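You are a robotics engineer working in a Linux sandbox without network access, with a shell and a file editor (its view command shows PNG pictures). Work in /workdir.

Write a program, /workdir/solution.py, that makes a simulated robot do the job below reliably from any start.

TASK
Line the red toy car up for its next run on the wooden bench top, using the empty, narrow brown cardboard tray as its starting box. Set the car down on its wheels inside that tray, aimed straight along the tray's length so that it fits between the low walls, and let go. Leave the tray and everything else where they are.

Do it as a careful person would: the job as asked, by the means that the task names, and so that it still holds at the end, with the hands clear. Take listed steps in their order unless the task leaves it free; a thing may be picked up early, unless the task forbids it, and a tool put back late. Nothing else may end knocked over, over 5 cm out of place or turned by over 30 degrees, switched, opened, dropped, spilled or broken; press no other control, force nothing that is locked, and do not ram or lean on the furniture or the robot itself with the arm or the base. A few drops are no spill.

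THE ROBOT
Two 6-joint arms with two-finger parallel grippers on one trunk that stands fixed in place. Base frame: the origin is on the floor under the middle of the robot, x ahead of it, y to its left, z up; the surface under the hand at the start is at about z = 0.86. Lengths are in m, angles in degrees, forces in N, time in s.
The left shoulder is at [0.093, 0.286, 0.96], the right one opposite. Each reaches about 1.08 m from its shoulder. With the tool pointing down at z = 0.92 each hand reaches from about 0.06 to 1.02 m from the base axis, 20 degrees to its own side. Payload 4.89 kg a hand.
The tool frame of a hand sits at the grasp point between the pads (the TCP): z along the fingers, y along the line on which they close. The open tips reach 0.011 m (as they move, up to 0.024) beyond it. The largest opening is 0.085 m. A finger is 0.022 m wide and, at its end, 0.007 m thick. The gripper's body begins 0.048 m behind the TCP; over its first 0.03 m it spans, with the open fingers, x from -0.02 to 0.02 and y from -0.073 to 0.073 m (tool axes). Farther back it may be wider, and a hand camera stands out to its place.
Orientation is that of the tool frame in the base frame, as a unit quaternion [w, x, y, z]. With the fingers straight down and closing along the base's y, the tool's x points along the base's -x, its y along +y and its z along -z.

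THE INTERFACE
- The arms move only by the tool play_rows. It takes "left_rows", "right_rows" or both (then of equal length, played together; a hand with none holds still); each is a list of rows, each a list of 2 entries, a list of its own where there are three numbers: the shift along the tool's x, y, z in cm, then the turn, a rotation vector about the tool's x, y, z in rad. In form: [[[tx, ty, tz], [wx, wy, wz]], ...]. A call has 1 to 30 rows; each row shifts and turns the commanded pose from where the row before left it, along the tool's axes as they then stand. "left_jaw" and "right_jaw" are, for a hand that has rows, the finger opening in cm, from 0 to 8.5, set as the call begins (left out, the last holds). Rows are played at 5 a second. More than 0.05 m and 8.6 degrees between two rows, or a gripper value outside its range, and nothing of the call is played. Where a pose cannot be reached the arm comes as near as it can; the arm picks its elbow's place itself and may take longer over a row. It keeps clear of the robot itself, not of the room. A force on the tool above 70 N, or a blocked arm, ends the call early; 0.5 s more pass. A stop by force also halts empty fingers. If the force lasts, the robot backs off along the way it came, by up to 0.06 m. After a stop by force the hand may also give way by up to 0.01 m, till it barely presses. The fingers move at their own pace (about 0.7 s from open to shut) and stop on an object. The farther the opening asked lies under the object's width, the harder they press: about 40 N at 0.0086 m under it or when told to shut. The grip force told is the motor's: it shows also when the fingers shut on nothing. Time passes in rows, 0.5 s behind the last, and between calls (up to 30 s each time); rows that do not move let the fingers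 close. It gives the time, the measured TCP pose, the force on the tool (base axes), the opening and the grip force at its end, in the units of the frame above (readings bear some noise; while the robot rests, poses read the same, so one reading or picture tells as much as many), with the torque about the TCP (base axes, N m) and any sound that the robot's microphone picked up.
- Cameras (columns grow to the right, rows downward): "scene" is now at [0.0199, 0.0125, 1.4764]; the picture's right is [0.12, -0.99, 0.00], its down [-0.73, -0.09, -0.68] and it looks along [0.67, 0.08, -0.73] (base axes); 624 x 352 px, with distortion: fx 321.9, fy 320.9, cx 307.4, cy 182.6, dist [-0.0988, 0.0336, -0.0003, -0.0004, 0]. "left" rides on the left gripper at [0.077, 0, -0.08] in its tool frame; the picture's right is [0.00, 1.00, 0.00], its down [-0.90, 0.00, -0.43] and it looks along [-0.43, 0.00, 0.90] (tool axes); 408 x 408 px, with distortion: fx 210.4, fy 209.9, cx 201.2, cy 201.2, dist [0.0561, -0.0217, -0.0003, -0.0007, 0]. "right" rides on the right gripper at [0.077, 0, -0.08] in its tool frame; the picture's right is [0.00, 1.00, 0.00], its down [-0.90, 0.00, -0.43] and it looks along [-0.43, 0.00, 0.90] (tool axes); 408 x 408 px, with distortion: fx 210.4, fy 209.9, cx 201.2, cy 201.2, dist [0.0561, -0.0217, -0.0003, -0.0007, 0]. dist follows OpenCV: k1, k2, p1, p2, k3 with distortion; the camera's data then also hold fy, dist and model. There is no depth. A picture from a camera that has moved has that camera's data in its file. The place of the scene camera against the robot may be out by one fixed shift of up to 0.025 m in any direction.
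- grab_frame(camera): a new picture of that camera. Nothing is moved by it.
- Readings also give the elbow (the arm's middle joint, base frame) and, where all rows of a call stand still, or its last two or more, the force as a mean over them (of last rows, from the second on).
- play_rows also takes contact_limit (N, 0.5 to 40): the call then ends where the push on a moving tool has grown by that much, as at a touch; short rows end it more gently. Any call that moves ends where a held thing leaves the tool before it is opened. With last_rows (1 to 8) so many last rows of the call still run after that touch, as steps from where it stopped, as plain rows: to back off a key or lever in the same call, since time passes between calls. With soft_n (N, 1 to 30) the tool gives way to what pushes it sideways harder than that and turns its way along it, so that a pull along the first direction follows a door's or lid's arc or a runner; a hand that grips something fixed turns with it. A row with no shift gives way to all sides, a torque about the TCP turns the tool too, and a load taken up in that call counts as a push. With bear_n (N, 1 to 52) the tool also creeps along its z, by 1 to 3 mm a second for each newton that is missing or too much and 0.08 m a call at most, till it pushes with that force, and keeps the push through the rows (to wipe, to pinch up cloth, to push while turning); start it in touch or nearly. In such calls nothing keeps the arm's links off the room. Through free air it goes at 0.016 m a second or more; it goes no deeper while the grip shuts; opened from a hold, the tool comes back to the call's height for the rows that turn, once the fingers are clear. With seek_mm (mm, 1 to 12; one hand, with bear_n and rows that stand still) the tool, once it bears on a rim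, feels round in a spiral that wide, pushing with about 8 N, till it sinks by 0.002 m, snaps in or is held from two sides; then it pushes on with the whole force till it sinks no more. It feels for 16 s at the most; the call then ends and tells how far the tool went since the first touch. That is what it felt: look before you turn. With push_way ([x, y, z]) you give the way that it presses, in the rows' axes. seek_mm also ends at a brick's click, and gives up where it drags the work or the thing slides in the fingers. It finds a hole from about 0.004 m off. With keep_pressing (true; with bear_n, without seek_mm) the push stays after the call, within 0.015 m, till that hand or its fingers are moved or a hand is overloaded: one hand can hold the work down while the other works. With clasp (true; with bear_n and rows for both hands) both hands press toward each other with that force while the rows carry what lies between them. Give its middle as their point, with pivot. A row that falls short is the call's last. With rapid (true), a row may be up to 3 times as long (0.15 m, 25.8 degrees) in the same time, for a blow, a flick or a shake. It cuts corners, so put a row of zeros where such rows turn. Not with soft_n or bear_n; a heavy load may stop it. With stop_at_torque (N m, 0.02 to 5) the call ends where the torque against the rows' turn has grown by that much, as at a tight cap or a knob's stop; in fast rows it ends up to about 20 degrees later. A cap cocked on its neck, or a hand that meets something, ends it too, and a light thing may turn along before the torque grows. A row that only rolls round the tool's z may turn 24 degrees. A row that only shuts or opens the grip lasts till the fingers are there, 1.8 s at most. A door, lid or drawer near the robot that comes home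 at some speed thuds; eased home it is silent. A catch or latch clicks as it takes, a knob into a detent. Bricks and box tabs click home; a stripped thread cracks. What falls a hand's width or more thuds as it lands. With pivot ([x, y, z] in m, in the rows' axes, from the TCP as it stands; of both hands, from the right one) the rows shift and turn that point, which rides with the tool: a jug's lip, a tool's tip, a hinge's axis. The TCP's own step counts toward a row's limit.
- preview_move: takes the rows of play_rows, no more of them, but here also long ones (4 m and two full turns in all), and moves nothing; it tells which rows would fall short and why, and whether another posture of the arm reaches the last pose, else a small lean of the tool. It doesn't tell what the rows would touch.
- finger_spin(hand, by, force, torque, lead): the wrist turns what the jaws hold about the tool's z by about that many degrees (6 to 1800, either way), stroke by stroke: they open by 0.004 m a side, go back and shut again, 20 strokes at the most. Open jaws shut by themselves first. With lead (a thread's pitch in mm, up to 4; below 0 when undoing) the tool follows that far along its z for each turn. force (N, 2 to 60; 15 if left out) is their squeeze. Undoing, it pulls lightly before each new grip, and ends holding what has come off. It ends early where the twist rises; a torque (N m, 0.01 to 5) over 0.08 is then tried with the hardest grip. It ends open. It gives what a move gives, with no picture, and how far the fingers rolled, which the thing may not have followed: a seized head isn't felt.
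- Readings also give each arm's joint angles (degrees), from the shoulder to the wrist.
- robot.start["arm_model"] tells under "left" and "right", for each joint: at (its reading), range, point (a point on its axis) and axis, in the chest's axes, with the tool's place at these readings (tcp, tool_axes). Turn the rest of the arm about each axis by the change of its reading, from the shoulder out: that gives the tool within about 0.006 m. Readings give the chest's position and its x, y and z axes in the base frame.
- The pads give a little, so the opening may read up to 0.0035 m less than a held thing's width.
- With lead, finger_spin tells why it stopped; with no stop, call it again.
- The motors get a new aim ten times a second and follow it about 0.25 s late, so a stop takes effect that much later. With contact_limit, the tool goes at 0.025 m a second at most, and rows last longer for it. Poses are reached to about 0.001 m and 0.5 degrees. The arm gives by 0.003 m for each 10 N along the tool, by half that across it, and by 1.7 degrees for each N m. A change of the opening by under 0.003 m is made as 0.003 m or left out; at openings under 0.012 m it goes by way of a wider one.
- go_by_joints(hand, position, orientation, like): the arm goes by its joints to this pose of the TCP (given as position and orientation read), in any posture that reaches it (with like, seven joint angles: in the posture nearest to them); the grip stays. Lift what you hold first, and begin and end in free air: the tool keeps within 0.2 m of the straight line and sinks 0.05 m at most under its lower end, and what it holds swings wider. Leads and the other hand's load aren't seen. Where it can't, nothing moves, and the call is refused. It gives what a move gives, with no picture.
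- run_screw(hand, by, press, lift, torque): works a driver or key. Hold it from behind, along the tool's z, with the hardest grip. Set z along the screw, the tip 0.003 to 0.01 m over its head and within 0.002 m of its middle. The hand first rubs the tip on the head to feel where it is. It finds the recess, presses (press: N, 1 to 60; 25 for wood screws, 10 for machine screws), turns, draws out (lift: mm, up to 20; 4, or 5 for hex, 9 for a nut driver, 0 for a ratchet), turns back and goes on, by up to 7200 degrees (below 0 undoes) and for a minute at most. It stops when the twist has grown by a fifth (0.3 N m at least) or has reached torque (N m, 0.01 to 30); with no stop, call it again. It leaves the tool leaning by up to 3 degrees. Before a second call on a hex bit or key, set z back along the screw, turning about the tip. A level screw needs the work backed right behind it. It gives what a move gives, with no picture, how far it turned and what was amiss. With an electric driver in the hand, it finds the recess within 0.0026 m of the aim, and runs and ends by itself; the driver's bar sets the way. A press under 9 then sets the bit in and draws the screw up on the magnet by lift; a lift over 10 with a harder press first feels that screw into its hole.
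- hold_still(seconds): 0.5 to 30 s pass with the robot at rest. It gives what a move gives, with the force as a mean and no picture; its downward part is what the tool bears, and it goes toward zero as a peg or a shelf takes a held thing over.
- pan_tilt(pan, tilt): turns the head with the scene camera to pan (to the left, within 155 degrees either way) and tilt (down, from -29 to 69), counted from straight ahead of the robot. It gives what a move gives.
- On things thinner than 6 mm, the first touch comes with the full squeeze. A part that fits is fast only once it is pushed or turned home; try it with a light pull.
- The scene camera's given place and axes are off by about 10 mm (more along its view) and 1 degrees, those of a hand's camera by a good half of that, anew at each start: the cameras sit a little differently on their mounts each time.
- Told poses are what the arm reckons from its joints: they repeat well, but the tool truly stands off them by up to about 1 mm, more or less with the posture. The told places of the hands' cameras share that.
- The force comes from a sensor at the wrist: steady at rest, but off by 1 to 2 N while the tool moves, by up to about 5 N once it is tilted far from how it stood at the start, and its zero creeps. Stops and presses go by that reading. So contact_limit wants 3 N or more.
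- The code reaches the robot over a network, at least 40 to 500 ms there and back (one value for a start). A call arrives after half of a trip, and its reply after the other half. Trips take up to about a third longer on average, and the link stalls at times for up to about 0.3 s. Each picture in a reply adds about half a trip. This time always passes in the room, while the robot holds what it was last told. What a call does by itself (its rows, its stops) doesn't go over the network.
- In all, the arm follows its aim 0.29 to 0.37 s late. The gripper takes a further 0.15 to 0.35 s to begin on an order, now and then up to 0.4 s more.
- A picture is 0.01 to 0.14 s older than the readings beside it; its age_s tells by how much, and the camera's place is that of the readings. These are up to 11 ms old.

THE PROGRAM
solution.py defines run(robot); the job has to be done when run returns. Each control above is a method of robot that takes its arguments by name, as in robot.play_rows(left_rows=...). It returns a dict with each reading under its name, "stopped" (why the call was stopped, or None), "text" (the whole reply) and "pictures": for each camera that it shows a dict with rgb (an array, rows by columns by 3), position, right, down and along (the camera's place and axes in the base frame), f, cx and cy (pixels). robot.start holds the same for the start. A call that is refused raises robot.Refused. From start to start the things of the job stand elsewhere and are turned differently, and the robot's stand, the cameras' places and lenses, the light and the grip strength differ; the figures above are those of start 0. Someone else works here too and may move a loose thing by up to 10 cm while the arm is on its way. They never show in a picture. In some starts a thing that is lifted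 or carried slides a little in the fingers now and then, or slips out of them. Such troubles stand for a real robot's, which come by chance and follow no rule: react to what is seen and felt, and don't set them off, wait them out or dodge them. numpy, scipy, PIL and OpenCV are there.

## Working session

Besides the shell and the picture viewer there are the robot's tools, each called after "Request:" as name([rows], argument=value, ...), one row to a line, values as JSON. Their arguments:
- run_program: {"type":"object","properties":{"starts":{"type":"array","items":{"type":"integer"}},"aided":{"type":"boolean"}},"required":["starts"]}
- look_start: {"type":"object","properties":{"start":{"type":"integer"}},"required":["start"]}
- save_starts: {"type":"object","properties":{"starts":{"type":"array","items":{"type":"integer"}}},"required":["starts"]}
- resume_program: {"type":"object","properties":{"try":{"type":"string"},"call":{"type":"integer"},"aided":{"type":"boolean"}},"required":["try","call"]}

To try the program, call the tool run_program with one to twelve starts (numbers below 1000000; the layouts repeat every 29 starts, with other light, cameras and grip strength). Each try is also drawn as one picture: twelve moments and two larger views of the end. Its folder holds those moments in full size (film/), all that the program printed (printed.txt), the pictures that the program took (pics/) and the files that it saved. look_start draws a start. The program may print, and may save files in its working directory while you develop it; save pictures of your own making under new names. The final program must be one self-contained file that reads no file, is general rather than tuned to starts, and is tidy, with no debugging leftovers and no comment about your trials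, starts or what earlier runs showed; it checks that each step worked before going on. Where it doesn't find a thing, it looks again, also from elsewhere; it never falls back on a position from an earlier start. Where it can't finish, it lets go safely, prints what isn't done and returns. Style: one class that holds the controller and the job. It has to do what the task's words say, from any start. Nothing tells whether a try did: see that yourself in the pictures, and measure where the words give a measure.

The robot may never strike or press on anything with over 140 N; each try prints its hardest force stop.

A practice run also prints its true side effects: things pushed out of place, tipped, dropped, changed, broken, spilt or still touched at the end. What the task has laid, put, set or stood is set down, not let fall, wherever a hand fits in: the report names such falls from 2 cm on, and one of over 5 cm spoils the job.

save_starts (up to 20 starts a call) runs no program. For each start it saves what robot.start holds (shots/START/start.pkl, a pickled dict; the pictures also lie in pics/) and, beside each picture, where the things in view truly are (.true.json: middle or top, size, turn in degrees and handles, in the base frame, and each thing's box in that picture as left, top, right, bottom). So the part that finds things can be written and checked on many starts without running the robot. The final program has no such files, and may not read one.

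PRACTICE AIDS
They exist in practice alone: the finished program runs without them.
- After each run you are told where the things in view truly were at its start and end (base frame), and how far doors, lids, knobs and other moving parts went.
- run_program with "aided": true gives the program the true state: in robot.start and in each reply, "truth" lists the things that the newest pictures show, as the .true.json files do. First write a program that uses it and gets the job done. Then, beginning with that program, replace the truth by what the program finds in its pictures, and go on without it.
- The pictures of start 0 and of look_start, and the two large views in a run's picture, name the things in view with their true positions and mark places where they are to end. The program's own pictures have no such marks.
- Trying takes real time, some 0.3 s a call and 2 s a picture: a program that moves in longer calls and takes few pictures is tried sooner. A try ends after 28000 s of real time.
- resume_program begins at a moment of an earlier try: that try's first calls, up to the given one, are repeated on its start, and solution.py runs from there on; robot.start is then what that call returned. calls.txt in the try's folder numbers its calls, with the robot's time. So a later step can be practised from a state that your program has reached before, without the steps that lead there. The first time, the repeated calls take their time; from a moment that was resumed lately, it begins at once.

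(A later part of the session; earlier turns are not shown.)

```bash
cd /workdir; ls; ls dev runs; cat dev/build.py; wc -l dev/part_*.py; cat dev/part_head.py dev/part_helpers.py dev/part_job.py
```

```text
dev
pics
runs
shots
solution.py
start0
dev:
aided.py
build.py
common.py
feas.py
part_head.py
part_helpers.py
part_job.py
part_move.py
part_see.py
prof.py
rect.py
t_coarse.py
t_fing.py
t_prof.py
t_see.py
t_shape.py
trace.py

runs:
003_start0
004_start13
005_start15
005_start22
005_start23
006_start1
006_start10
006_start11
006_start12
006_start2
006_start4
006_start5
006_start6
006_start7
006_start9
008_start22
008_start9
import sys
R=lambda n:open('/workdir/dev/'+n).read()
src=R('part_head.py')+'\n'+R('part_helpers.py')+R('part_job.py')+R('part_move.py')+R('part_see.py')+'\ndef run(robot):\n    CarParker(robot).run()\n'
if len(sys.argv)>1: src+=R('trace.py')
if len(sys.argv)>2: src+=R(sys.argv[2])
open('/workdir/solution.py','w').write(src)
   58 dev/part_head.py
   33 dev/part_helpers.py
  300 dev/part_job.py
  176 dev/part_move.py
  355 dev/part_see.py
  922 total
"""Set the red toy car down on its wheels, lengthwise, in the cardboard tray.

Lengths are in m and angles in degrees, in the base frame unless said otherwise.
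A hand pose is (x, y, z, heading, lean, roll): the fingers point down, close across the
heading, and lean toward it. A tray pose is (x, y, yaw). The car's frame has its origin in
the middle of the car, x toward its nose and z toward its roof.
"""
import itertools
from types import SimpleNamespace

import cv2
import numpy as np
from scipy import ndimage
from scipy.optimize import least_squares, minimize
from scipy.spatial import cKDTree
from scipy.spatial.transform import Rotation

UP = np.array([0.0, 0.0, 1.0])
BENCH_Z = 0.86

# The car: a side profile (x, z) drawn out across the body's width, on four wheels.
CAR_PROFILE = np.array([(-58.5, -16), (-61.5, -13), (-61.5, 1), (-57, 4), (-47, 7), (-33, 27.5),
                        (-28, 30), (13, 30), (17, 28), (28, 7), (54, 1), (59.5, -2.5),
                        (62, -11), (58, -16.5)]) / 1000
CAR_HALF_BODY = 0.0195
CAR_HALF = np.array([0.0625, 0.031, 0.031])
WHEEL_X, WHEEL_Z, WHEEL_RADIUS = 0.0365, -0.0145, 0.0165
WHEELS = np.array([[(x + WHEEL_RADIUS * np.cos(a), side * y, WHEEL_Z + WHEEL_RADIUS * np.sin(a))
                    for a in np.radians(range(0, 360, 15)) for y in (CAR_HALF_BODY, CAR_HALF[1])]
                   for x in (-WHEEL_X, WHEEL_X) for side in (-1, 1)])

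TRAY_HALF = np.array([0.095, 0.040])
TRAY_WALL, TRAY_FLOOR, TRAY_HEIGHT = 0.004, 0.004, 0.022

# The outline of an open fingertip, in mm in the tool's frame: ends, outward way, samples.
FINGERTIP_EDGES = [((9.6, 43.6, 10), (9.6, 49, 10), (0.6, 0, 0.8), 7),
                   ((7.6, 42.6, 10), (-7.6, 42.6, 10), (0, -1, 0), 8),
                   ((-9.6, 42.6, 7), (-9.6, 42.6, -15), (-0.7, -0.7, 0), 8),
                   ((9.6, 50, 8), (9.6, 50, -1), (0.5, 0.8, 0), 5)]

# The map of the bench: square cells in front of the robot.
CELL = 0.005
MAP = np.moveaxis(np.mgrid[0.25:1.35:CELL, -0.7:0.8:CELL], 0, -1)

# The arms. The wrist's middle lies HAND_LENGTH behind the TCP, beside the arm's plane.
SIDE = {"left": 1, "right": -1}
HAND_LENGTH, WRIST_LINK, WRIST_OFFSET, ARM_REACH, WRIST_SPIN = 0.242, 0.100, 0.134, 0.811, 166
CAMERA_PLACE = np.array([0.077, 0.0, -0.080])
FINGER_REACH = 0.021  # of the tips beyond the TCP, when they hold the car
# Balls (x, y, z, radius) that enclose a hand, in the tool's frame.
HAND_BALLS = np.array([(0, 0.048, 0, 0.016), (0, -0.048, 0, 0.016), (0, 0.052, -0.05, 0.025),
                       (0, -0.052, -0.05, 0.025), (0.077, 0, -0.088, 0.028), (0, 0, -0.10, 0.045),
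                       (0, 0, -0.17, 0.045), (0, 0, -HAND_LENGTH, 0.065)])

CARRY_HEIGHT = 0.046  # of the wheels over the bench: clear of the rim, yet no long way down
GOOD_FIT = 45  # cost of an outline fit up to which no other pose of the car is tried
CLEAR_RIM = 0.35  # how clear a rim must be to count as the tray's
ATTEMPTS = 8

def wrap(angle, period=360):
    return (angle + period / 2) % period - period / 2


def turned(order, *angles):
    """Rotation matrices from Euler angles, which may be arrays."""
    angles = np.stack(np.broadcast_arrays(*angles), axis=-1)
    return Rotation.from_euler(order, angles, degrees=True).as_matrix()


def level_axes(yaw):
    return turned("ZY", yaw, 0.0)


def tool_axes(pose):
    return turned("ZXY", pose[..., 3], pose[..., 5], -pose[..., 4]) * [-1, 1, -1]


def yaw_of(axes):
    return float(np.degrees(np.arctan2(axes[1, 0], axes[0, 0])))


def outside_box(points, middle, yaw, half):
    """How far points (x, y) lie outside a rectangle; below zero inside it."""
    return (np.abs((points - middle) @ level_axes(yaw)[:2, :2]) - half).max(axis=-1)


def backed_off(pose, distance):
    """A hand pose drawn back along the fingers."""
    return pose - np.r_[distance * tool_axes(pose)[:, 2], 0, 0, 0]


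class CarParker:
    """Finds the car and the tray, puts the one into the other, and checks the result."""

    def __init__(self, robot):
        self.robot, self.state = robot, robot.start
        chest = np.array(self.state["chest position"])
        self.arm_bases = {hand: chest + robot.start["arm_model"][hand]["point"][0] for hand in SIDE}
        self.profile = self.profile_distances()
        self.mounts = {camera: np.zeros(4) for camera in (*SIDE, "scene")}
        self.shots = []
        self.hand = "left"
        self.car = self.tray = self.held = self.picked_at = self.obstacles = None
        for hand in SIDE:
            self.develop(hand, robot.start["pictures"][hand])

    # ----------------------------------------------------------------- the job

    def run(self):
        for _ in range(ATTEMPTS):
            try:
                self.attempt()
                print("Done: the car stands on its wheels in the tray, along its length.")
                return
            except (RuntimeError, self.robot.Refused) as trouble:
                print(f"Setback: {trouble}")
            self.make_safe()
        print("Not done: the car is not lined up in the tray.")

    def attempt(self):
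        """One go at the whole job. A step that does not work raises RuntimeError."""
        self.find_car()
        self.find_tray()
        if self.picked_at is not None and self.is_parked():
            return
        plan = self.approach_car()
        self.pick_up(plan.grip)
        self.put_in_tray(plan.heading)
        self.let_go(self.hand)
        self.view(self.tray.pose, 0.27)
        if not self.is_parked():
            raise RuntimeError("the car is not seen standing straight in the tray")

    def make_safe(self):
        """Empty the hand, setting the car down first if it is still held."""
        try:
            if self.held is not None:
                self.set_aside()
        except (RuntimeError, self.robot.Refused) as trouble:
            print(f"Setback: {trouble}")
            if self.held is not None:
                self.touch_down(0.0)
        if self.state[self.hand + "_finger_gap"] < 0.08 or self.pose(self.hand)[2] < BENCH_Z + 0.1:
            self.let_go(self.hand)

    def use(self, hand):
        if hand != self.hand:
            self.park(self.hand)
        self.hand = hand

    def view(self, pose, distance):
        """Take a picture of a place (x, y, yaw) with the working hand."""
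        self.move(self.hand, self.view_pose(self.hand, pose[:2], pose[2], distance))
        return self.look(self.hand)

    def search_views(self):
        """Pictures of the bench: from the head, then from each hand in turn."""
        for hand in sorted(SIDE, key=lambda hand: hand != self.hand):
            self.park(hand)
        for pan, tilt in ((5, 38), (25, 42), (-20, 42)):
            self.state = self.robot.pan_tilt(pan=pan, tilt=tilt)
            yield self.look("scene")
        for hand, y in (("left", 0.35), ("left", 0.1), ("right", -0.1)):
            self.use(hand)
            self.move(hand, np.array([0.68, y, 1.17, 0, 5, 0]))
            yield self.look(hand)

    def find_car(self):
        for shot in self.search_views():
            shot.car = self.spot_car(shot)
            if shot.car is not None:
                self.car = shot.car
                return
        raise RuntimeError("the car is not to be seen")

    def tray_guesses(self):
        """Rough poses of the tray: where it last was, then what the pictures suggest."""
        latest = self.shots[-1]
        if self.tray is not None:
            yield self.tray.pose
        for shot in itertools.chain([latest], self.search_views()):
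            for _, pose in self.spot_trays(shot)[:2]:
                yield pose

    def find_tray(self):
        """Measure the tray from above, with the hand that is likely to do the job."""
        for guess in itertools.islice(self.tray_guesses(), 8):
            for _ in range(3):
                self.tray = SimpleNamespace(pose=guess)
                self.map_obstacles()
                plan = self.plan_grip(self.hand if self.picked_at is not None else None)
                self.use(plan.hand if plan else "left")
                shot = self.view(np.r_[guess[:2], plan.heading if plan else guess[2]], 0.24)
                shot.car = self.spot_car(shot, self.car.middle)
                tray = self.fit_tray(shot, guess, 0.12, 60)
                if tray.clear < CLEAR_RIM:
                    break
                if (tray.seen > 0.6 and np.linalg.norm(tray.pose[:2] - guess[:2]) < 0.05
                        and abs(tray.pose[2] - guess[2]) < 20):
                    self.tray = tray
                    return
                guess = tray.pose
        self.tray = None
        raise RuntimeError("the tray is not to be seen")

    def is_parked(self):
        """Whether the latest picture shows all four wheels down between the tray's walls."""
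        shot = self.shots[-1]
        car = shot.car = self.spot_car(shot, np.r_[self.tray.pose[:2], BENCH_Z])
        if car is None:
            return False
        tray = self.fit_tray(shot, self.tray.pose, 0.03, 9)
        wheels = (car.middle + WHEELS @ car.axes.T)[..., :2]
        overhang = outside_box(wheels, tray.pose[:2], tray.pose[2], TRAY_HALF - TRAY_WALL).max()
        return (tray.clear > CLEAR_RIM and overhang < 0.002 and car.axes[2, 2] > 0.985
                and abs(wrap(yaw_of(car.axes) - tray.pose[2], 180)) < 8
                and self.wheel_height(car) < TRAY_FLOOR + 0.009)

    def sight_car(self):
        """Look at the car again with the working hand. Returns how far off it was thought."""
        shot = self.look(self.hand)
        before, shot.car = self.car, self.spot_car(shot, self.car.middle)
        if shot.car is None:
            raise RuntimeError("the car is no longer where it was")
        self.car = shot.car
        turn = abs(wrap(yaw_of(self.car.axes) - yaw_of(before.axes), 180))
        return np.linalg.norm(self.car.middle - before.middle) + 0.06 * np.radians(turn)

    def approach_car(self):
        """Close in on the car, looking and planning anew until it stands just before the fingers."""
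        distance = 0.15
        for _ in range(8):
            self.map_obstacles()
            plan = self.plan_grip(self.hand)
            if plan is None:
                if distance < 0.15:
                    raise RuntimeError("the car is out of reach")
                self.view(np.r_[self.car.middle[:2], 0], 0.3)
                self.sight_car()
                distance = 0.14
                continue
            if plan.hand != self.hand or abs(wrap(plan.grip[3] - self.pose(self.hand)[3])) > 45:
                distance = 0.15
            self.use(plan.hand)
            if distance == 0.15 and self.pose(self.hand)[2] < BENCH_Z + 0.12:
                self.move(self.hand, backed_off(self.pose(self.hand), 0.08))
            self.move(self.hand, backed_off(plan.grip, distance))
            error = self.sight_car()
            if self.car.axes[2, 2] < 0.75:
                raise RuntimeError("the car has fallen over")
            if distance == 0.07 and error < 0.012:
                skew = wrap(plan.grip[3] - yaw_of(self.car.axes), 180)
                heading = plan.grip[3] - (skew if abs(skew) < 5 else 0)
                plan.grip = self.grip_poses(self.car.middle, heading, plan.grip[4])
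                return plan
            distance = 0.07 if error < 0.06 else 0.15
        raise RuntimeError("the car does not stay in one place")

    def pick_up(self, grip):
        hand = self.hand
        self.move(hand, backed_off(grip, 0.055))
        if not self.move(hand, grip, step=0.005, contact_limit=8):
            raise RuntimeError("the fingers met something on the way to the car")
        shot = self.look(hand)
        seen = self.refit_car(shot, self.car, [0.01, 0.01, 0.004, 3, 3, 8])
        if seen is None or np.linalg.norm((seen.middle - self.car.middle)[:2]) > 0.012:
            raise RuntimeError("the car is not between the fingers")
        shot.car = seen
        self.set_jaws(hand, 0.0)
        self.picked_at = self.car.middle[:2]
        if abs(self.state[hand + "_finger_gap"] - 2 * CAR_HALF_BODY) > 0.006:
            raise RuntimeError("the fingers did not close on the car's sides")
        position, axes = self.tool_frame(hand)
        heading = grip[3] + 180 * (abs(wrap(yaw_of(self.car.axes) - grip[3])) > 90)
        self.held = SimpleNamespace(middle=(self.car.middle - position) @ axes * [1, 0, 1],
                                    axes=axes.T @ level_axes(heading), lean=grip[4])
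        self.move(hand, grip + np.r_[CARRY_HEIGHT * UP, 0, 0, 0], step=0.012)
        self.check_grip()

    def refit_car(self, shot, guess, slack):
        """The car near where it is expected, or None if it is not there."""
        expected = self.car_mask(shot, guess)
        blobs = [blob for blob in self.red_blobs(shot) if (blob & expected).any()]
        if not blobs:
            return None
        car = self.fit_car(shot, np.any(blobs, axis=0), guess, slack)
        return car if car.overlap > 0.55 else None

    def check_grip(self):
        """See that the car is still held, and how it now sits between the fingers."""
        hand = self.hand
        if self.state[hand + "_finger_gap"] > 2 * CAR_HALF_BODY - 0.008:
            shot = self.look(hand)
            position, axes = self.tool_frame(hand)
            car = self.refit_car(shot, self.held_car(position, axes), [0.01, 0.002, 0.015, 0, 4, 1])
            if car is not None and position[2] - car.middle[2] < 0.050:
                self.held.middle = (car.middle - position) @ axes * [1, 0, 1]
                self.held.axes = axes.T @ car.axes
                self.car = shot.car = car
                return shot
        self.held = None
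        raise RuntimeError("the car slipped out of the fingers")

    def carry(self, place, heading):
        """Carry the car low to a place, in stretches with a look at the grip after each.

        Over the tray the stretches are short, since a car that has sunk would drag it along.
        """
        hand = self.hand
        for _ in range(25):
            pose, goal = self.pose(hand), self.holding_pose(hand, place, heading, CARRY_HEIGHT)
            way = self.path(hand, pose, goal, step=0.02, turn=6)
            if np.linalg.norm(way[-1, :3] - pose[:3]) < 0.004 and abs(wrap(way[-1, 3] - pose[3])) < 2:
                return
            if goal[2] - pose[2] > 0.005:
                way = self.path(hand, pose, np.r_[pose[:2], goal[2], pose[3:]], step=0.012)
            cars = [self.held_car(p[:3], tool_axes(p)) for p in (pose, *way)]
            wheels = np.array([(car.middle + WHEELS[:, 1::8] @ car.axes.T)[..., :2] for car in cars])
            travel = np.linalg.norm(np.diff(wheels, axis=0), axis=-1).max(axis=(1, 2))
            gap = outside_box(wheels[1:], self.tray.pose[:2], self.tray.pose[2], TRAY_HALF)
            risk = np.cumsum(travel * np.where(gap.min(axis=(1, 2)) < 0.008, 1.0, 0.3))
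            self.follow(hand, way[:max(np.count_nonzero(risk < 0.045), 1)])
            self.check_grip()
        raise RuntimeError("the hand does not get to its goal")

    def check_tray(self):
        """Compare the tray with the latest picture. False if it had to be corrected."""
        shot, pose = self.shots[-1], self.tray.pose
        here, elsewhere = self.fit_tray(shot, pose, 0.005, 1.5), self.fit_tray(shot, pose, 0.13, 45)
        if elsewhere.clear > 0.5 and elsewhere.seen > 0.2 and elsewhere.merit > 1.3 * here.merit + 0.02:
            self.tray = elsewhere
            return False
        if here.clear < CLEAR_RIM:
            raise RuntimeError("the tray is no longer where it was")
        sideways = (here.pose - pose)[:2] @ level_axes(pose[2])[:2, 1]
        if abs(sideways) > 0.003 or abs(here.pose[2] - pose[2]) > 2.5:
            self.tray = here
            return False
        return True

    def touch_down(self, floor):
        """Lower the car until it bears. True if it then stands at the given height."""
        hand = self.hand
        pose = self.pose(hand)
        drop = self.wheel_height(self.held_car(*self.tool_frame(hand))) - floor + 0.010
        self.move(hand, pose - np.r_[drop * UP, 0, 0, 0], step=0.003, contact_limit=5)
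        return bool(self.state["stopped"])

    def put_in_tray(self, heading):
        """Bring the car over the tray and lower it until its wheels stand on the tray's floor."""
        hand = self.hand
        self.tray = self.fit_tray(self.tray.shot, self.tray.pose, 0.012, 3)
        for _ in range(6):
            pose = self.tray.pose
            heading += wrap(pose[2] - heading, 180)
            usable = [h for h in (heading, heading + 180) if self.reachable(
                hand, self.holding_pose(hand, pose, h, CARRY_HEIGHT - 0.01))]
            if not usable:
                raise RuntimeError("the tray is out of reach with this grip")
            heading = usable[0]
            # Unless the camera is low, the car hides the tray from right above it.
            peek = 0.05 * (self.held.lean < 10) * level_axes(heading)[:2, 0]
            self.carry(pose[:2] + peek, heading)
            if not self.check_tray():
                continue
            self.carry(pose[:2], heading)
            self.move(hand, self.holding_pose(hand, pose, heading, TRAY_HEIGHT + 0.012), step=0.006)
            touched = self.touch_down(TRAY_FLOOR)
            self.check_grip()
            if self.check_tray() and touched and self.wheel_height(self.car) < TRAY_FLOOR + 0.009:
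                return
        raise RuntimeError("the car does not go down between the tray's walls")

    def set_aside(self):
        """Set the car down on the bare bench, where the next grip on it is easier."""
        hand = self.hand
        places, room = self.free_places()
        pose, options = self.pose(hand), []
        for place, space in zip([*places, self.picked_at], [*room, 0.0]):
            stretch = np.linalg.norm(place - self.arm_bases["left"][:2])
            for turn in range(-90, 91, 30):
                goal = self.holding_pose(hand, place, pose[3] + turn, CARRY_HEIGHT)
                if self.reachable(hand, goal):
                    options.append((np.linalg.norm(goal[:2] - pose[:2]) + abs(turn) / 900
                                    + 3 * max(stretch - 0.85, 0) - 4 * min(space, 0.12)
                                    + self.crowding(self.path(hand, pose, goal), laden=True) / 100,
                                    place, goal[3]))
        if options:
            self.carry(*min(options, key=lambda option: option[0])[1:])
        self.touch_down(0.0)
```

```bash
cd /workdir; cat dev/part_move.py
```

```text
    # ------------------------------------------------------------------ motion

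    def tool_frame(self, hand):
        w, x, y, z = self.state[hand + "_orientation"]
        return np.array(self.state[hand + "_position"]), Rotation.from_quat([x, y, z, w]).as_matrix()

    def pose(self, hand):
        position, axes = self.tool_frame(hand)
        heading, roll, pitch = Rotation.from_matrix(axes * [-1, 1, -1]).as_euler("ZXY", degrees=True)
        return np.r_[position, heading, -pitch, roll]

    def posture(self, hand, poses):
        """For hand poses: the way the arm points, how far it is overstretched, its wrist's spin."""
        axes = tool_axes(poses)
        fingers = axes[..., 2]
        wrist = poses[..., :3] - HAND_LENGTH * fingers - self.arm_bases[hand]
        radius = np.maximum(np.hypot(wrist[..., 0], wrist[..., 1]), 2 * WRIST_OFFSET)
        bearing = (np.arctan2(wrist[..., 1], wrist[..., 0])
                   + SIDE[hand] * np.arcsin(WRIST_OFFSET / radius))
        way = np.stack([np.cos(bearing), np.sin(bearing), 0 * bearing], axis=-1)
        link = np.cross(fingers, np.cross(UP, way))
        bend = np.linalg.norm(link, axis=-1)
        link /= bend[..., None]
        forearm_end = wrist - WRIST_LINK * link
        return SimpleNamespace(
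            bearing=np.degrees(bearing), way=way, bend=bend,
            excess=np.hypot((forearm_end * way).sum(axis=-1), forearm_end[..., 2]) - ARM_REACH,
            spin=np.degrees(np.arccos(np.clip(-(link * axes[..., 0]).sum(axis=-1), -1, 1))))

    def reachable(self, hand, poses):
        arm = self.posture(hand, poses)
        return (arm.excess < 0) & (arm.spin < WRIST_SPIN) & (arm.bend > 0.6)

    def path(self, hand, start, goal, step=0.04, turn=7.0):
        """Poses along a line, with the wrist turning within its range and drawn into reach."""
        ends = np.array([start, goal], float)
        bearing = self.posture(hand, ends).bearing
        ends[:, 3] = bearing + wrap(ends[:, 3] - bearing).clip(-WRIST_SPIN - 6, WRIST_SPIN + 6)
        change = ends[1] - ends[0]
        count = int(max(np.linalg.norm(change[:3]) / step, np.linalg.norm(change[3:]) / turn)) + 1
        poses = np.linspace(ends[0], ends[1], count + 1)[1:]
        for _ in range(3):
            arm = self.posture(hand, poses)
            poses[:, :3] -= np.maximum(arm.excess - 0.002, 0)[:, None] * arm.way
        return poses

    def follow(self, hand, poses, **options):
        """Move a hand through poses. True if it arrived without being stopped."""
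        position, axes = self.tool_frame(hand)
        rows = []
        for pose in poses:
            shift = pose[:3] - position
            turn = Rotation.from_matrix(axes.T @ tool_axes(pose)).as_rotvec()
            parts = int(max(np.linalg.norm(shift) / 0.048, np.linalg.norm(turn) / 0.145)) + 1
            for _ in range(parts):
                rows.append([(shift @ axes * 100 / parts).tolist(), (turn / parts).tolist()])
                axes = axes @ Rotation.from_rotvec(turn / parts).as_matrix()
            position = pose[:3]
        for first in range(0, len(rows), 30):
            self.state = self.robot.play_rows(**{hand + "_rows": rows[first:first + 30]}, **options)
            if self.state["stopped"]:
                return False
        return np.linalg.norm(self.tool_frame(hand)[0] - position) < 0.006

    def move(self, hand, goal, step=0.04, **options):
        return self.follow(hand, self.path(hand, self.pose(hand), goal, step), **options)

    def set_jaws(self, hand, opening):
        self.state = self.robot.play_rows(**{hand + "_rows": [[[0, 0, 0], [0, 0, 0]]],
                                             hand + "_jaw": 100 * opening})

    def look(self, camera):
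        shot = self.develop(camera, self.robot.grab_frame(camera=camera)["pictures"][camera])
        if shot.jaws_open:
            self.calibrate(shot)
        return shot

    def let_go(self, hand):
        """Open the fingers and draw them back from what lies between them."""
        self.set_jaws(hand, min(max(self.state[hand + "_finger_gap"] + 0.022, 0.06), 0.085))
        self.held = None
        self.move(hand, backed_off(self.pose(hand), 0.08), step=0.02)
        self.set_jaws(hand, 0.085)

    def park(self, hand):
        """Take a hand up and aside, out of the head's view and the other arm's way."""
        goal = np.array([0.40, 0.45 * SIDE[hand], 1.17, 0, 0, 0])
        pose = self.pose(hand)
        if pose[2] < 1.05:
            self.move(hand, np.r_[pose[:2], 1.09, pose[3:]])
        if np.linalg.norm(pose[:3] - goal[:3]) > 0.01:
            self.move(hand, goal)

    # ---------------------------------------------------------------- planning

    @staticmethod
    def grip_poses(middle, heading, lean):
        """Hand poses with the fingertips between the axles, higher than the tray's rim."""
        poses = np.stack(np.broadcast_arrays(*middle, heading, lean, 0.0), axis=-1)
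        poses[..., :3] -= FINGER_REACH * tool_axes(poses)[..., 2]
        poses[..., 2] += 0.011 * np.abs(np.sin(np.radians(lean))) - 0.006
        return poses

    def crowding(self, poses, laden=False):
        """A cost that grows as the hand, or the car in it, comes near other things."""
        if self.obstacles is None:
            return 0.0
        balls = poses[:, None, :3] + np.einsum("pij,bj->pbi", tool_axes(poses), HAND_BALLS[:, :3])
        gap = (self.obstacles.query(balls)[0] - HAND_BALLS[:, 3]).min()
        if laden:
            ends = [poses[:, :3] + end * level_axes(poses[:, 3])[..., 0] - 0.02 * UP
                    for end in (-0.035, 0.035)]
            gap = min(gap, self.obstacles.query(ends)[0].min() - 0.04)
        return 2000 * max(0.02 - gap, 0)

    def plan_grip(self, favoured=None):
        """Choose the hand and grip that take the car to the tray most easily.

        Far off, the fingers must lean to reach it, and may have to take it at a skew, so that
        it swivels as they shut. A grip that cannot go on to the tray is the last choice.
        """
        turn, lean, skew = (a.ravel() for a in np.meshgrid(
            (0, 180), np.arange(-45, 46, 5), np.arange(-30, 31, 10)))
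        lift = np.r_[CARRY_HEIGHT * UP, 0, 0, 0]
        grips = self.grip_poses(self.car.middle, yaw_of(self.car.axes) + turn + skew, lean)
        strain = np.abs(lean) + 0.4 * np.maximum(lean, 0) + 2 * np.abs(skew)
        options = []
        for hand in SIDE:
            usable = self.reachable(hand, grips) & self.reachable(hand, grips + lift / 2)
            for flip in (0, 180):
                places = self.grip_poses([*self.tray.pose[:2], BENCH_Z + CAR_HALF[2]],
                                         self.tray.pose[2] + flip, lean) + lift
                direct = self.reachable(hand, places)
                cost = strain + 150 * ~direct - 15 * (hand == favoured)
                options += [(cost[k], hand, grips[k], places[k], direct[k])
                            for k in np.flatnonzero(usable)]
        best = None
        for cost, hand, grip, place, direct in sorted(options, key=lambda option: option[0]):
            if best is not None and cost >= best.cost:
                break
            cost += self.crowding(np.array([backed_off(grip, d) for d in (0, 0.05, 0.1, 0.15)]))
            if direct:
                way = self.path(hand, grip + lift, place)
                cost += 0.5 * len(way) + self.crowding(np.vstack([way, place - lift]), laden=True)
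            if best is None or cost < best.cost:
                best = SimpleNamespace(cost=cost, hand=hand, grip=grip, heading=place[3])
        return best

    def view_pose(self, hand, place, yaw, distance):
        """A pose from which a hand's camera sees a place on the bench, along a line at yaw."""
        options = []
        for turn, lean in itertools.product((0, 180), range(-40, 41, 10)):
            pose = np.array([place[0], place[1], BENCH_Z + 0.01, yaw + turn, lean, 0])
            pose[:3] -= tool_axes(pose) @ (CAMERA_PLACE + distance * np.array([-0.27, 0, 0.963]))
            pose[2] = max(pose[2], BENCH_Z + distance - 0.10)
            way = self.path(hand, self.pose(hand), pose)
            miss = np.linalg.norm(way[-1, :3] - pose[:3]) + abs(wrap(way[-1, 3] - pose[3])) / 500
            options.append((abs(lean + 10) + 25 * (turn > 0) + 1500 * miss + self.crowding(way),
                            way[-1]))
        return min(options, key=lambda option: option[0])[1]

    def held_car(self, position, axes):
        """Where the held car is with the tool at a position and axes."""
        return SimpleNamespace(middle=position + axes @ self.held.middle, axes=axes @ self.held.axes)

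    @staticmethod
    def wheel_height(car):
        return (car.middle + WHEELS @ car.axes.T)[..., 2].min() - BENCH_Z

    def holding_pose(self, hand, place, heading, height):
        """The hand pose that holds the car over a place, its wheels so high over the bench."""
        pose = np.r_[0, 0, 0, heading, self.held.lean, 0]
        car = self.held_car(np.zeros(3), tool_axes(pose))
        pose[:3] = [*(place[:2] - car.middle[:2]), height - self.wheel_height(car)]
        return pose
```

```bash
cd /workdir; cat dev/part_see.py; cat dev/trace.py
```

```text
    # ---------------------------------------------------------------- pictures

    def develop(self, camera, picture):
        """Keep a picture with its camera's model and the colour measures used on it."""
        rgb = picture["rgb"].astype(np.float32)
        red, green, blue = np.log(cv2.GaussianBlur(rgb, (0, 0), 0.7) + 12).transpose(2, 0, 1)
        tint = red - 2 * green + blue  # high for red, low for yellow, the same in shade
        shot = SimpleNamespace(
            camera=camera, told_eye=np.array(picture["position"]),
            told_axes=np.array([picture[key] for key in ("right", "down", "along")]),
            lens=np.array([[picture["f"], 0, picture["cx"]],
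                           [0, picture.get("fy", picture["f"]), picture["cy"]], [0, 0, 1]]),
            dist=np.array(picture.get("dist", np.zeros(5)), float),
            light=np.log(rgb.mean(axis=2) + 8), tint=tint, warmth=red - blue,
            redness=np.minimum(tint - np.median(tint), 1.5 * (red - green)),
            car=None, jaws_open=camera != "scene" and self.state[camera + "_finger_gap"] > 0.084)
        self.shots.append(shot)
        self.remount(shot)
        return shot

    def remount(self, shot):
        """Correct a picture's viewpoint by what is known of its camera's mount."""
        *shift, twist = self.mounts[shot.camera]
        shot.eye = shot.told_eye + shift @ shot.told_axes
        shot.axes = level_axes(twist).T @ shot.told_axes

    def calibrate(self, shot):
        """Find how a hand's camera sits on its mount, from the open fingertips it sees."""
        hand = shot.camera
        views = [s for s in self.shots if s.camera == hand and s.jaws_open]
        backdrop = np.mean([0.5 * s.warmth + s.light for s in views], axis=0)
        position, axes = self.tool_frame(hand)
        points, normals = [], []
        for (start, end, normal, count), side in itertools.product(FINGERTIP_EDGES, (-1, 1)):
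            points += list(np.linspace(start, end, count) * [1, side, 1] / 1000)
            normals += [np.multiply(normal, [1, side, 1])] * count
        points = (position - shot.told_eye + points @ axes.T) @ shot.told_axes.T
        normals = normals @ axes.T @ shot.told_axes.T

        def contrast(shifts, twist, width):
            outside, inside = (
                self.sample(backdrop, self.pixels(
                    shot, (points + step * normals - shifts[:, None] / 1000) @ level_axes(twist)))
                for step in (width, -width))
            return np.tanh((outside - inside) / 1.2).mean(axis=1)

        grid = np.mgrid[-15:16, -15:16, -32:33:2].reshape(3, -1).T
        first = np.r_[grid[np.argmax(contrast(grid, 0.0, 0.001))], 0.0]
        fit = minimize(lambda x: 0.004 * x[3] ** 2 - contrast(x[None, :3], x[3], 0.0005)[0], first,
                       method="Nelder-Mead",
                       options={"initial_simplex": first + 0.7 * np.eye(5, 4), "xatol": 0.03})
        self.mounts[hand] = fit.x / [1000, 1000, 1000, 1]
        for earlier in self.shots:
            self.remount(earlier)

    @staticmethod
    def pixels(shot, points):
        """Pixel coordinates of points in the camera's axes; far outside for those unseen."""
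        x, y, z = np.moveaxis(points, -1, 0)
        x, y = x / np.maximum(z, 1e-3), y / np.maximum(z, 1e-3)
        k1, k2, p1, p2, k3 = shot.dist
        r2 = x * x + y * y
        gain = 1 + r2 * (k1 + r2 * (k2 + r2 * k3))
        uv = np.stack([x * gain + 2 * p1 * x * y + p2 * (r2 + 2 * x * x),
                       y * gain + 2 * p2 * x * y + p1 * (r2 + 2 * y * y)], axis=-1)
        uv = uv * np.diag(shot.lens)[:2] + shot.lens[:2, 2]
        return np.where(((z > 1e-3) & (r2 < 2.6))[..., None], uv, -1000).astype(np.float32)

    def project(self, shot, points):
        return self.pixels(shot, (points - shot.eye) @ shot.axes.T)

    @staticmethod
    def rays(shot, pixels):
        flat = cv2.undistortPoints(np.array(pixels, float).reshape(-1, 1, 2), shot.lens, shot.dist)
        rays = np.c_[flat[:, 0], np.ones(len(flat))] @ shot.axes
        return rays / np.linalg.norm(rays, axis=1, keepdims=True)

    @staticmethod
    def sample(image, uv):
        return cv2.remap(image.astype(np.float32), uv, None, cv2.INTER_LINEAR)

    # ----------------------------------------------------------------- the car

    @staticmethod
    def profile_distances():
        """Signed distance to the car's side profile, on a 0.5 mm grid round its middle."""
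        inside = np.zeros((401, 401), np.uint8)
        cv2.fillPoly(inside, [np.round(CAR_PROFILE * 2000 + 200).astype(np.int32)], 1)
        edge = ndimage.distance_transform_edt
        return (edge(1 - inside) - edge(inside) + inside) / 2000

    def miss_distances(self, eye, rays, car):
        """By how much each ray misses the car's body; below zero where it goes through."""
        depth = (rays @ (car.middle - eye))[:, None] + np.linspace(-0.066, 0.066, 56)
        points = (eye - car.middle + depth[..., None] * rays[:, None]) @ car.axes
        cells = [points[..., 2] * 2000 + 200, points[..., 0] * 2000 + 200]
        bevel = 0.002
        a = ndimage.map_coordinates(self.profile, cells, order=1, mode="nearest") + bevel
        b = np.abs(points[..., 1]) - CAR_HALF_BODY + bevel
        distance = np.hypot(np.maximum(a, 0), np.maximum(b, 0)) + np.minimum(np.maximum(a, b), 0)
        return distance.min(axis=1) - bevel

    def car_mask(self, shot, car, wheels=False):
        """The pixels that the car covers."""
        mask = np.zeros(shot.light.shape, np.uint8)
        sides = (-CAR_HALF_BODY, CAR_HALF_BODY)
        parts = [[(x, y, z) for x, z in (a, b, (0, 0)) for y in sides]
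                 for a, b in zip(CAR_PROFILE, np.roll(CAR_PROFILE, 1, axis=0))]
        for part in parts + (list(WHEELS) if wheels else []):
            uv = self.project(shot, car.middle + np.array(part) @ car.axes.T)
            uv = uv[uv[:, 0] > -1000]
            if len(uv) > 2:
                cv2.fillConvexPoly(mask, cv2.convexHull(np.round(uv).astype(np.int32)), 1)
        return mask > 0

    @staticmethod
    def red_blobs(shot):
        """Masks of the red things in a picture, largest first."""
        red = (shot.redness > 0.36).astype(np.uint8)
        labels, count = ndimage.label(cv2.dilate(red, np.ones((5, 5))))
        labels *= red
        strong = np.bincount(labels[shot.redness > 0.55], minlength=count + 1)
        return [labels == k for k in np.argsort(-strong)[:8] if k and strong[k] >= 12]

    def fit_car(self, shot, blob, guess, slack):
        """Fit the body to a blob's outline.

        slack tells how far the pose may stray from the guess: along, across and up (m),
        then about those three ways (degrees). Zeros hold it fixed.
        """
        contours = cv2.findContours(blob.astype(np.uint8), cv2.RETR_EXTERNAL,
                                    cv2.CHAIN_APPROX_NONE)[0]
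        outline = np.vstack(contours)[:, 0]
        outline = outline[((outline > 0) & (outline < np.array(blob.shape[::-1]) - 1)).all(axis=1)]
        eye, rays = shot.eye, self.rays(shot, outline[::len(outline) // 130 + 1])
        pixel = np.linalg.norm(guess.middle - eye) / shot.lens[0, 0]
        unit = max(pixel, 0.0007)
        slack, frame = np.array(slack, float), level_axes(yaw_of(guess.axes))

        def moved(values):
            step = np.zeros(6)
            step[slack > 0] = values * slack[slack > 0]
            turn = Rotation.from_rotvec(frame @ step[3:], degrees=True).as_matrix()
            return SimpleNamespace(middle=guess.middle + frame @ step[:3], axes=turn @ guess.axes)

        def misses(values):
            return (self.miss_distances(eye, rays, moved(values)) + 0.5 * pixel) / unit

        def residuals(values, softness):
            # Wheels, fingers and glare cut into the outline, so misses inward count less.
            miss = misses(values)
            scale = softness * np.where(miss > 0, 2.0, 1.0)
            damped = np.sign(miss) * scale * np.sqrt(np.log1p((miss / scale) ** 2))
            return np.r_[damped * np.sqrt(60 / len(miss)), values]

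        values = np.zeros(np.count_nonzero(slack))
        for softness in (5.0, 1.2):
            fit = least_squares(residuals, values, args=(softness,), max_nfev=15, ftol=1e-3)
            values = fit.x
        car = moved(values)
        body = self.car_mask(shot, car)
        car.cost, car.overlap = fit.cost, (body & blob).sum() / max((body | blob).sum(), 1)
        return car

    def blob_place(self, shot, blob):
        """Where a blob stands if it is the car, or None if it is too far or of another size."""
        eye, ray = shot.eye, self.rays(shot, np.argwhere(blob).mean(axis=0)[::-1])[0]
        depth = (BENCH_Z + 0.038 - eye[2]) / min(ray[2], -1e-3)
        place = eye + depth * ray - 0.007 * UP
        area = blob.sum() * (depth / shot.lens[0, 0]) ** 2 * (ray @ shot.axes[2]) ** 3
        return place if 0.001 < area < 0.011 and np.hypot(*place[:2]) < 1.25 else None

    def fit_resting(self, shot, blob, place, roll, slack):
        """The best fit, at any yaw, of a car that lies rolled by so much about its length."""
        def overlap(guess):
            body = self.car_mask(shot, guess)
            return (body & blob).sum() / (body | blob).sum()

        def guess(yaw):
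            return SimpleNamespace(middle=place, axes=turned("ZX", yaw, roll))

        yaw = max(range(0, 360, 15), key=lambda yaw: overlap(guess(yaw)))
        return min((self.fit_car(shot, blob, guess(yaw + turn), slack) for turn in (0, 180)),
                   key=lambda fit: fit.cost)

    def spot_car(self, shot, near=None):
        """The car where it rests, or None if it is not seen."""
        found = []
        for blob in self.red_blobs(shot):
            place = self.blob_place(shot, blob)
            if place is None or (near is not None and np.linalg.norm(place - near) > 0.25):
                continue
            close = shot.camera != "scene"
            car = self.fit_resting(shot, blob, place, 0, [0.03, 0.03, 0.004 * close, 0, 0, 30])
            if close and car.cost > GOOD_FIT:
                askew = min((self.fit_resting(shot, blob, place, roll, [0.03, 0.03, 0.008, 15, 10, 30])
                             for roll in (0, 100, -100, 180)), key=lambda fit: fit.cost)
                car = askew if askew.cost < 0.6 * car.cost else car
            found.append(car)
        return max((car for car in found if car.overlap > 0.35), key=lambda car: car.overlap,
                   default=None)

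    # ---------------------------------------------------------------- the tray

    def match_rim(self, shot, hidden, guess, reach, yaws, scales, cell):
        """Search a picture, flattened onto the rim's plane, for the rim's four bright bands.

        The scale takes up the error in the camera's height. The result tells the share
        of the rim that is in view, and how clear that part is, from 0 to 1.
        """
        eye = shot.eye
        origin = np.array([guess[0], guess[1], BENCH_Z + TRAY_HEIGHT])
        steps = round(reach / cell)
        half = steps + np.round((TRAY_HALF * max(scales) + 0.004) / cell).astype(int)
        u, v = np.mgrid[-half[0]:half[0] + 1, -half[1]:half[1] + 1] * cell
        grid = np.stack([u, v, 0 * u], axis=-1)
        straight = 2 * (TRAY_HALF - 0.011)
        width = max(0.0008, 0.7 * np.linalg.norm(origin - eye) / shot.lens[0, 0], cell) / cell
        edge = round(TRAY_WALL / 2 / cell)
        window = np.arange(-steps, steps + 1)
        nearness = -0.02 * (window[:, None] ** 2 + window ** 2) / steps ** 2
        best = None
        for yaw in guess[2] + yaws:
            axes = level_axes(yaw)
            uv = self.project(shot, origin + grid @ axes.T)
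            light, seen = self.sample(shot.light, uv), self.sample(~hidden, uv) > 0.99
            walls = []
            for along, across in ((0, 1), (1, 0)):
                slope = ndimage.gaussian_filter1d(light, 0.7 * width, axis=across, order=1)
                valid = ndimage.minimum_filter1d(seen, 2 * round(edge + 2 * width) + 1, axis=across)
                slope = ndimage.uniform_filter1d(slope * valid, round(0.012 / cell), axis=along)
                rise = np.arcsinh(slope * width / 0.015) / 3
                band = (np.roll(rise, edge, across) - np.roll(rise, -edge, across)) / 2
                length = round(straight[along] / cell) | 1
                share = straight[along] / straight.sum() / 2
                walls.append(share * ndimage.uniform_filter1d(
                    np.stack([band * valid, valid]), length, axis=along + 1))
            for scale in scales:
                du, dv = np.round((TRAY_HALF - TRAY_WALL / 2) * scale / cell).astype(int)
                total = sum(walls[k][:, half[0] + i - steps:half[0] + i + steps + 1,
                                     half[1] + j - steps:half[1] + j + steps + 1]
                            for k, i, j in ((0, 0, dv), (0, 0, -dv), (1, du, 0), (1, -du, 0)))
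                merit = total[0] + nearness * 0.3 - 1.0 * (scale - 1) ** 2
                i, j = np.unravel_index(np.argmax(merit), merit.shape)
                if best is None or merit[i, j] > best.merit:
                    middle = origin + axes @ [window[i] * cell, window[j] * cell, 0]
                    best = SimpleNamespace(
                        merit=merit[i, j], pose=np.array([middle[0], middle[1], yaw]), scale=scale,
                        shot=shot, seen=total[1, i, j],
                        clear=total[0, i, j] / max(total[1, i, j], 0.05))
        return best

    def fit_tray(self, shot, guess, reach, turn):
        """The tray's rim in a hand's picture, within reach (m) and turn (degrees) of a guess."""
        hidden = self.hidden_pixels(shot)
        rough = self.match_rim(shot, hidden, guess, reach, np.arange(-turn, turn + 0.1, 1.5),
                               np.arange(0.955, 1.05, 0.015), 0.002 if reach > 0.02 else 0.001)
        return self.match_rim(shot, hidden, rough.pose, 0.003, np.arange(-1.5, 1.6, 0.25),
                              rough.scale + np.arange(-0.02, 0.021, 0.005), 0.0004)

    def hidden_pixels(self, shot):
        """Where the gripper or the car covers a hand's picture."""
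        dull = (shot.light < np.log(110)) & (shot.warmth < 0.2)
        dull[:round(0.55 * len(dull))] = False
        hidden = ndimage.binary_opening(dull, np.ones((5, 5))) | (shot.redness > 0.36)
        if shot.car is not None:
            hidden |= self.car_mask(shot, shot.car, wheels=True)
        return ndimage.binary_dilation(hidden, iterations=3)

    # --------------------------------------------------------------- the bench

    def bench_view(self, shot, z):
        """A picture flattened onto the map and compared with the wood round the car."""
        uv = self.project(shot, np.dstack([MAP, np.full(MAP.shape[:2], z)]))
        hidden = self.hidden_pixels(shot) & (shot.camera != "scene")
        seen = self.sample(~hidden, uv) > 0.99
        light, tint, warmth = (self.sample(a, uv) for a in (shot.light, shot.tint, shot.warmth))
        near = seen & (np.linalg.norm(MAP - self.car.middle[:2], axis=-1) < 0.2)
        if near.sum() < 500:
            near = seen if seen.any() else ~seen
        near = near & (warmth >= np.percentile(warmth[near], 30))
        light, tint = light - np.median(light[near]), tint - np.median(tint[near])
        warmth = warmth / max(np.median(warmth[near]), 0.1)
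        plain = seen & (np.abs(tint) < 0.2)
        wood = plain & (warmth > 0.55) & (warmth < 2.0)
        return SimpleNamespace(seen=seen, light=light, wood=wood,
                               glare=plain & ~wood & (light > 0) & (warmth > 0.2))

    def spot_trays(self, shot):
        """Brown, tray-sized patches that are darker than the bench on all sides, best first."""
        view = self.bench_view(shot, BENCH_Z + TRAY_HEIGHT / 2)
        light = np.clip(view.light, -1.0, 0.4) * view.seen
        bench = ((view.wood | view.glare) & (view.light > -0.5)).astype(np.float32)
        offsets = np.moveaxis(np.mgrid[-26:27, -26:27], 0, -1) * CELL

        def mean(image, patch):
            return cv2.filter2D(image.astype(np.float32), -1, patch / patch.sum())

        yaws, merits = np.arange(0, 180, 5), []
        for yaw in yaws:
            local = offsets @ level_axes(yaw)[:2, :2]
            out = np.abs(local) - TRAY_HALF
            steps = []
            for axis, way in itertools.product((0, 1), (-1, 1)):
                side = (local[..., axis] * way > 0) & (out[..., 1 - axis] < -0.004)
                depth = out[..., axis]
                steps.append(mean(light, side & (depth > 0.010) & (depth < 0.025))
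                             - mean(light, side & (depth > -0.015) & (depth < 0.004)))
            steps = np.tanh(np.array(steps) / 0.3)
            out = out.max(axis=-1)
            merits.append((steps.mean(axis=0) + steps.min(axis=0)) / 2 * mean(view.wood, out < 0) ** 2
                          * mean(bench, (out > 0.010) & (out < 0.030)))
        best, yaw = np.max(merits, axis=0), yaws[np.argmax(merits, axis=0)]
        peaks = ((best == ndimage.maximum_filter(best, 31)) & (best > 0.12)
                 & (np.linalg.norm(MAP, axis=-1) < 1.15))
        return sorted(((best[i, j], np.r_[MAP[i, j], yaw[i, j]]) for i, j in np.argwhere(peaks)),
                      key=lambda found: -found[0])

    def map_obstacles(self):
        """Columns of points over whatever the hands' cameras never saw as bare bench.

        Their height is guessed from their width.
        """
        views = [self.bench_view(shot, BENCH_Z) for shot in self.shots
                 if shot.jaws_open and shot.eye[2] > BENCH_Z + 0.17]
        wood = np.any([view.wood for view in views], axis=0)
        bare = wood | np.any([view.glare for view in views], axis=0)
        labels, _ = ndimage.label(ndimage.binary_opening(wood, np.ones((5, 5))))
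        labels[labels != np.argmax(np.r_[0, np.bincount(labels.ravel())[1:]])] = 0
        bench = np.zeros(bare.shape, np.uint8)
        if labels.any():
            cv2.fillConvexPoly(bench, cv2.convexHull(np.argwhere(labels.T).astype(np.int32)), 1)
        taken = np.any([view.seen for view in views], axis=0) & ~bare & (bench > 0)
        for middle, yaw, half in ((self.car.middle[:2], yaw_of(self.car.axes), CAR_HALF[:2]),
                                  (self.tray.pose[:2], self.tray.pose[2], TRAY_HALF)):
            taken &= outside_box(MAP, middle, yaw, half) > 0.012
        taken = ndimage.binary_opening(taken, np.ones((5, 5)))
        radius = ndimage.distance_transform_edt(ndimage.binary_fill_holes(taken)) * CELL
        height = taken * np.clip(3 * ndimage.maximum_filter(radius, 25), 0.05, 0.17)
        points = [(*place, BENCH_Z + z) for z in np.arange(0.02, 0.18, 0.02)
                  for place in MAP[::2, ::2][height[::2, ::2] > z - 0.01]]
        self.obstacles = cKDTree(points) if points else None

    def free_places(self):
        """Places on the bench with room for the car, as the head camera sees it now."""
        shot = self.look("scene")
        view = self.bench_view(shot, BENCH_Z)
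        bare = ndimage.binary_closing(view.wood & (view.light > -0.6), np.ones((2, 2)))
        trays = [pose for merit, pose in self.spot_trays(shot) if merit > 0.25]
        for pose in trays + [self.tray.pose]:
            bare &= outside_box(MAP, pose[:2], pose[2], TRAY_HALF) > 0
        room = ndimage.distance_transform_edt(bare) * CELL
        roomy = (room > 0.085) & (np.linalg.norm(MAP - self.picked_at, axis=-1) < 0.3)
        return MAP[::4, ::4][roomy[::4, ::4]], room[::4, ::4][roomy[::4, ::4]]



# ---- development tracing
import pickle, time
_out=[]; _log=[]
def _f(x):
    if isinstance(x,SimpleNamespace):
        d=vars(x)
        if 'rgb' in d or 'light' in d: return 'shot'
        if 'middle' in d: return f"car{np.round(x.middle,4)} yaw {yaw_of(x.axes):.1f} tilt {np.degrees(np.arccos(min(1,x.axes[2,2]))):.1f} cost {d.get('cost',0):.0f} ov {d.get('overlap',0):.2f}"
        if 'clear' in d: return f"tray{np.round(x.pose,4)} sc {x.scale:.3f} merit {x.merit:.2f} seen {x.seen:.2f} clear {x.clear:.2f}"
        if 'grip' in d: return f"plan {x.hand} cost {x.cost:.0f} {np.round(x.grip,3)} -> {x.heading:.0f}"
    if isinstance(x,np.ndarray): return str(np.round(x,3))
    return str(x)
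def _wrap(name,args=False):
    fn=getattr(CarParker,name)
    def w(self,*a,**k):
        r=fn(self,*a,**k)
        _out.append(f"{self.state['time']:6.1f} {name}({', '.join(map(_f,a[args:])) if args is not False else ''}) {_f(r)}")
        return r
    setattr(CarParker,name,w)
for n in ('spot_car','refit_car','plan_grip','check_tray','touch_down','is_parked','sight_car','set_aside','let_go'): _wrap(n)
_wrap('fit_tray',2)
class _Proxy:
    def __init__(s,r): s.r=r; s.start=r.start; s.Refused=r.Refused; s.last=r.start
    def __getattr__(s,n):
        fn=getattr(s.r,n)
        def w(**k):
            o=fn(**k)
            if n=='grab_frame':
                _log.append(dict(cam=k['camera'],pic=o['pictures'][k['camera']],truth=o.get('truth'),state={a:b for a,b in s.last.items() if a not in('pictures','truth','text')}))
                _out.append(f"       pic {len(_log)-1} {k['camera']} "+' '.join(f"TRUE {t['name']} {t.get('top',t.get('centre'))} {t['yaw']} {t.get('tilt','')}" for t in o.get('truth') or [] if t['name']=='toy car' or (t['name']=='egg tray' and 'top' in t)))
            else:
                s.last=o
                if o.get('stopped'): _out.append(f"{o['time']:6.1f} STOP {o['stopped'][:90]}")
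            return o
        return w
def run(robot):
    np.set_printoptions(suppress=True,linewidth=200)
    j=CarParker(_Proxy(robot))
    try: _go(j)
    finally:
        open('trace.txt','w').write('\n'.join(_out)+'\n'); pickle.dump(dict(start={k:v for k,v in robot.start.items()},log=_log),open('log.pkl','wb'))
def _go(j): j.run()
```

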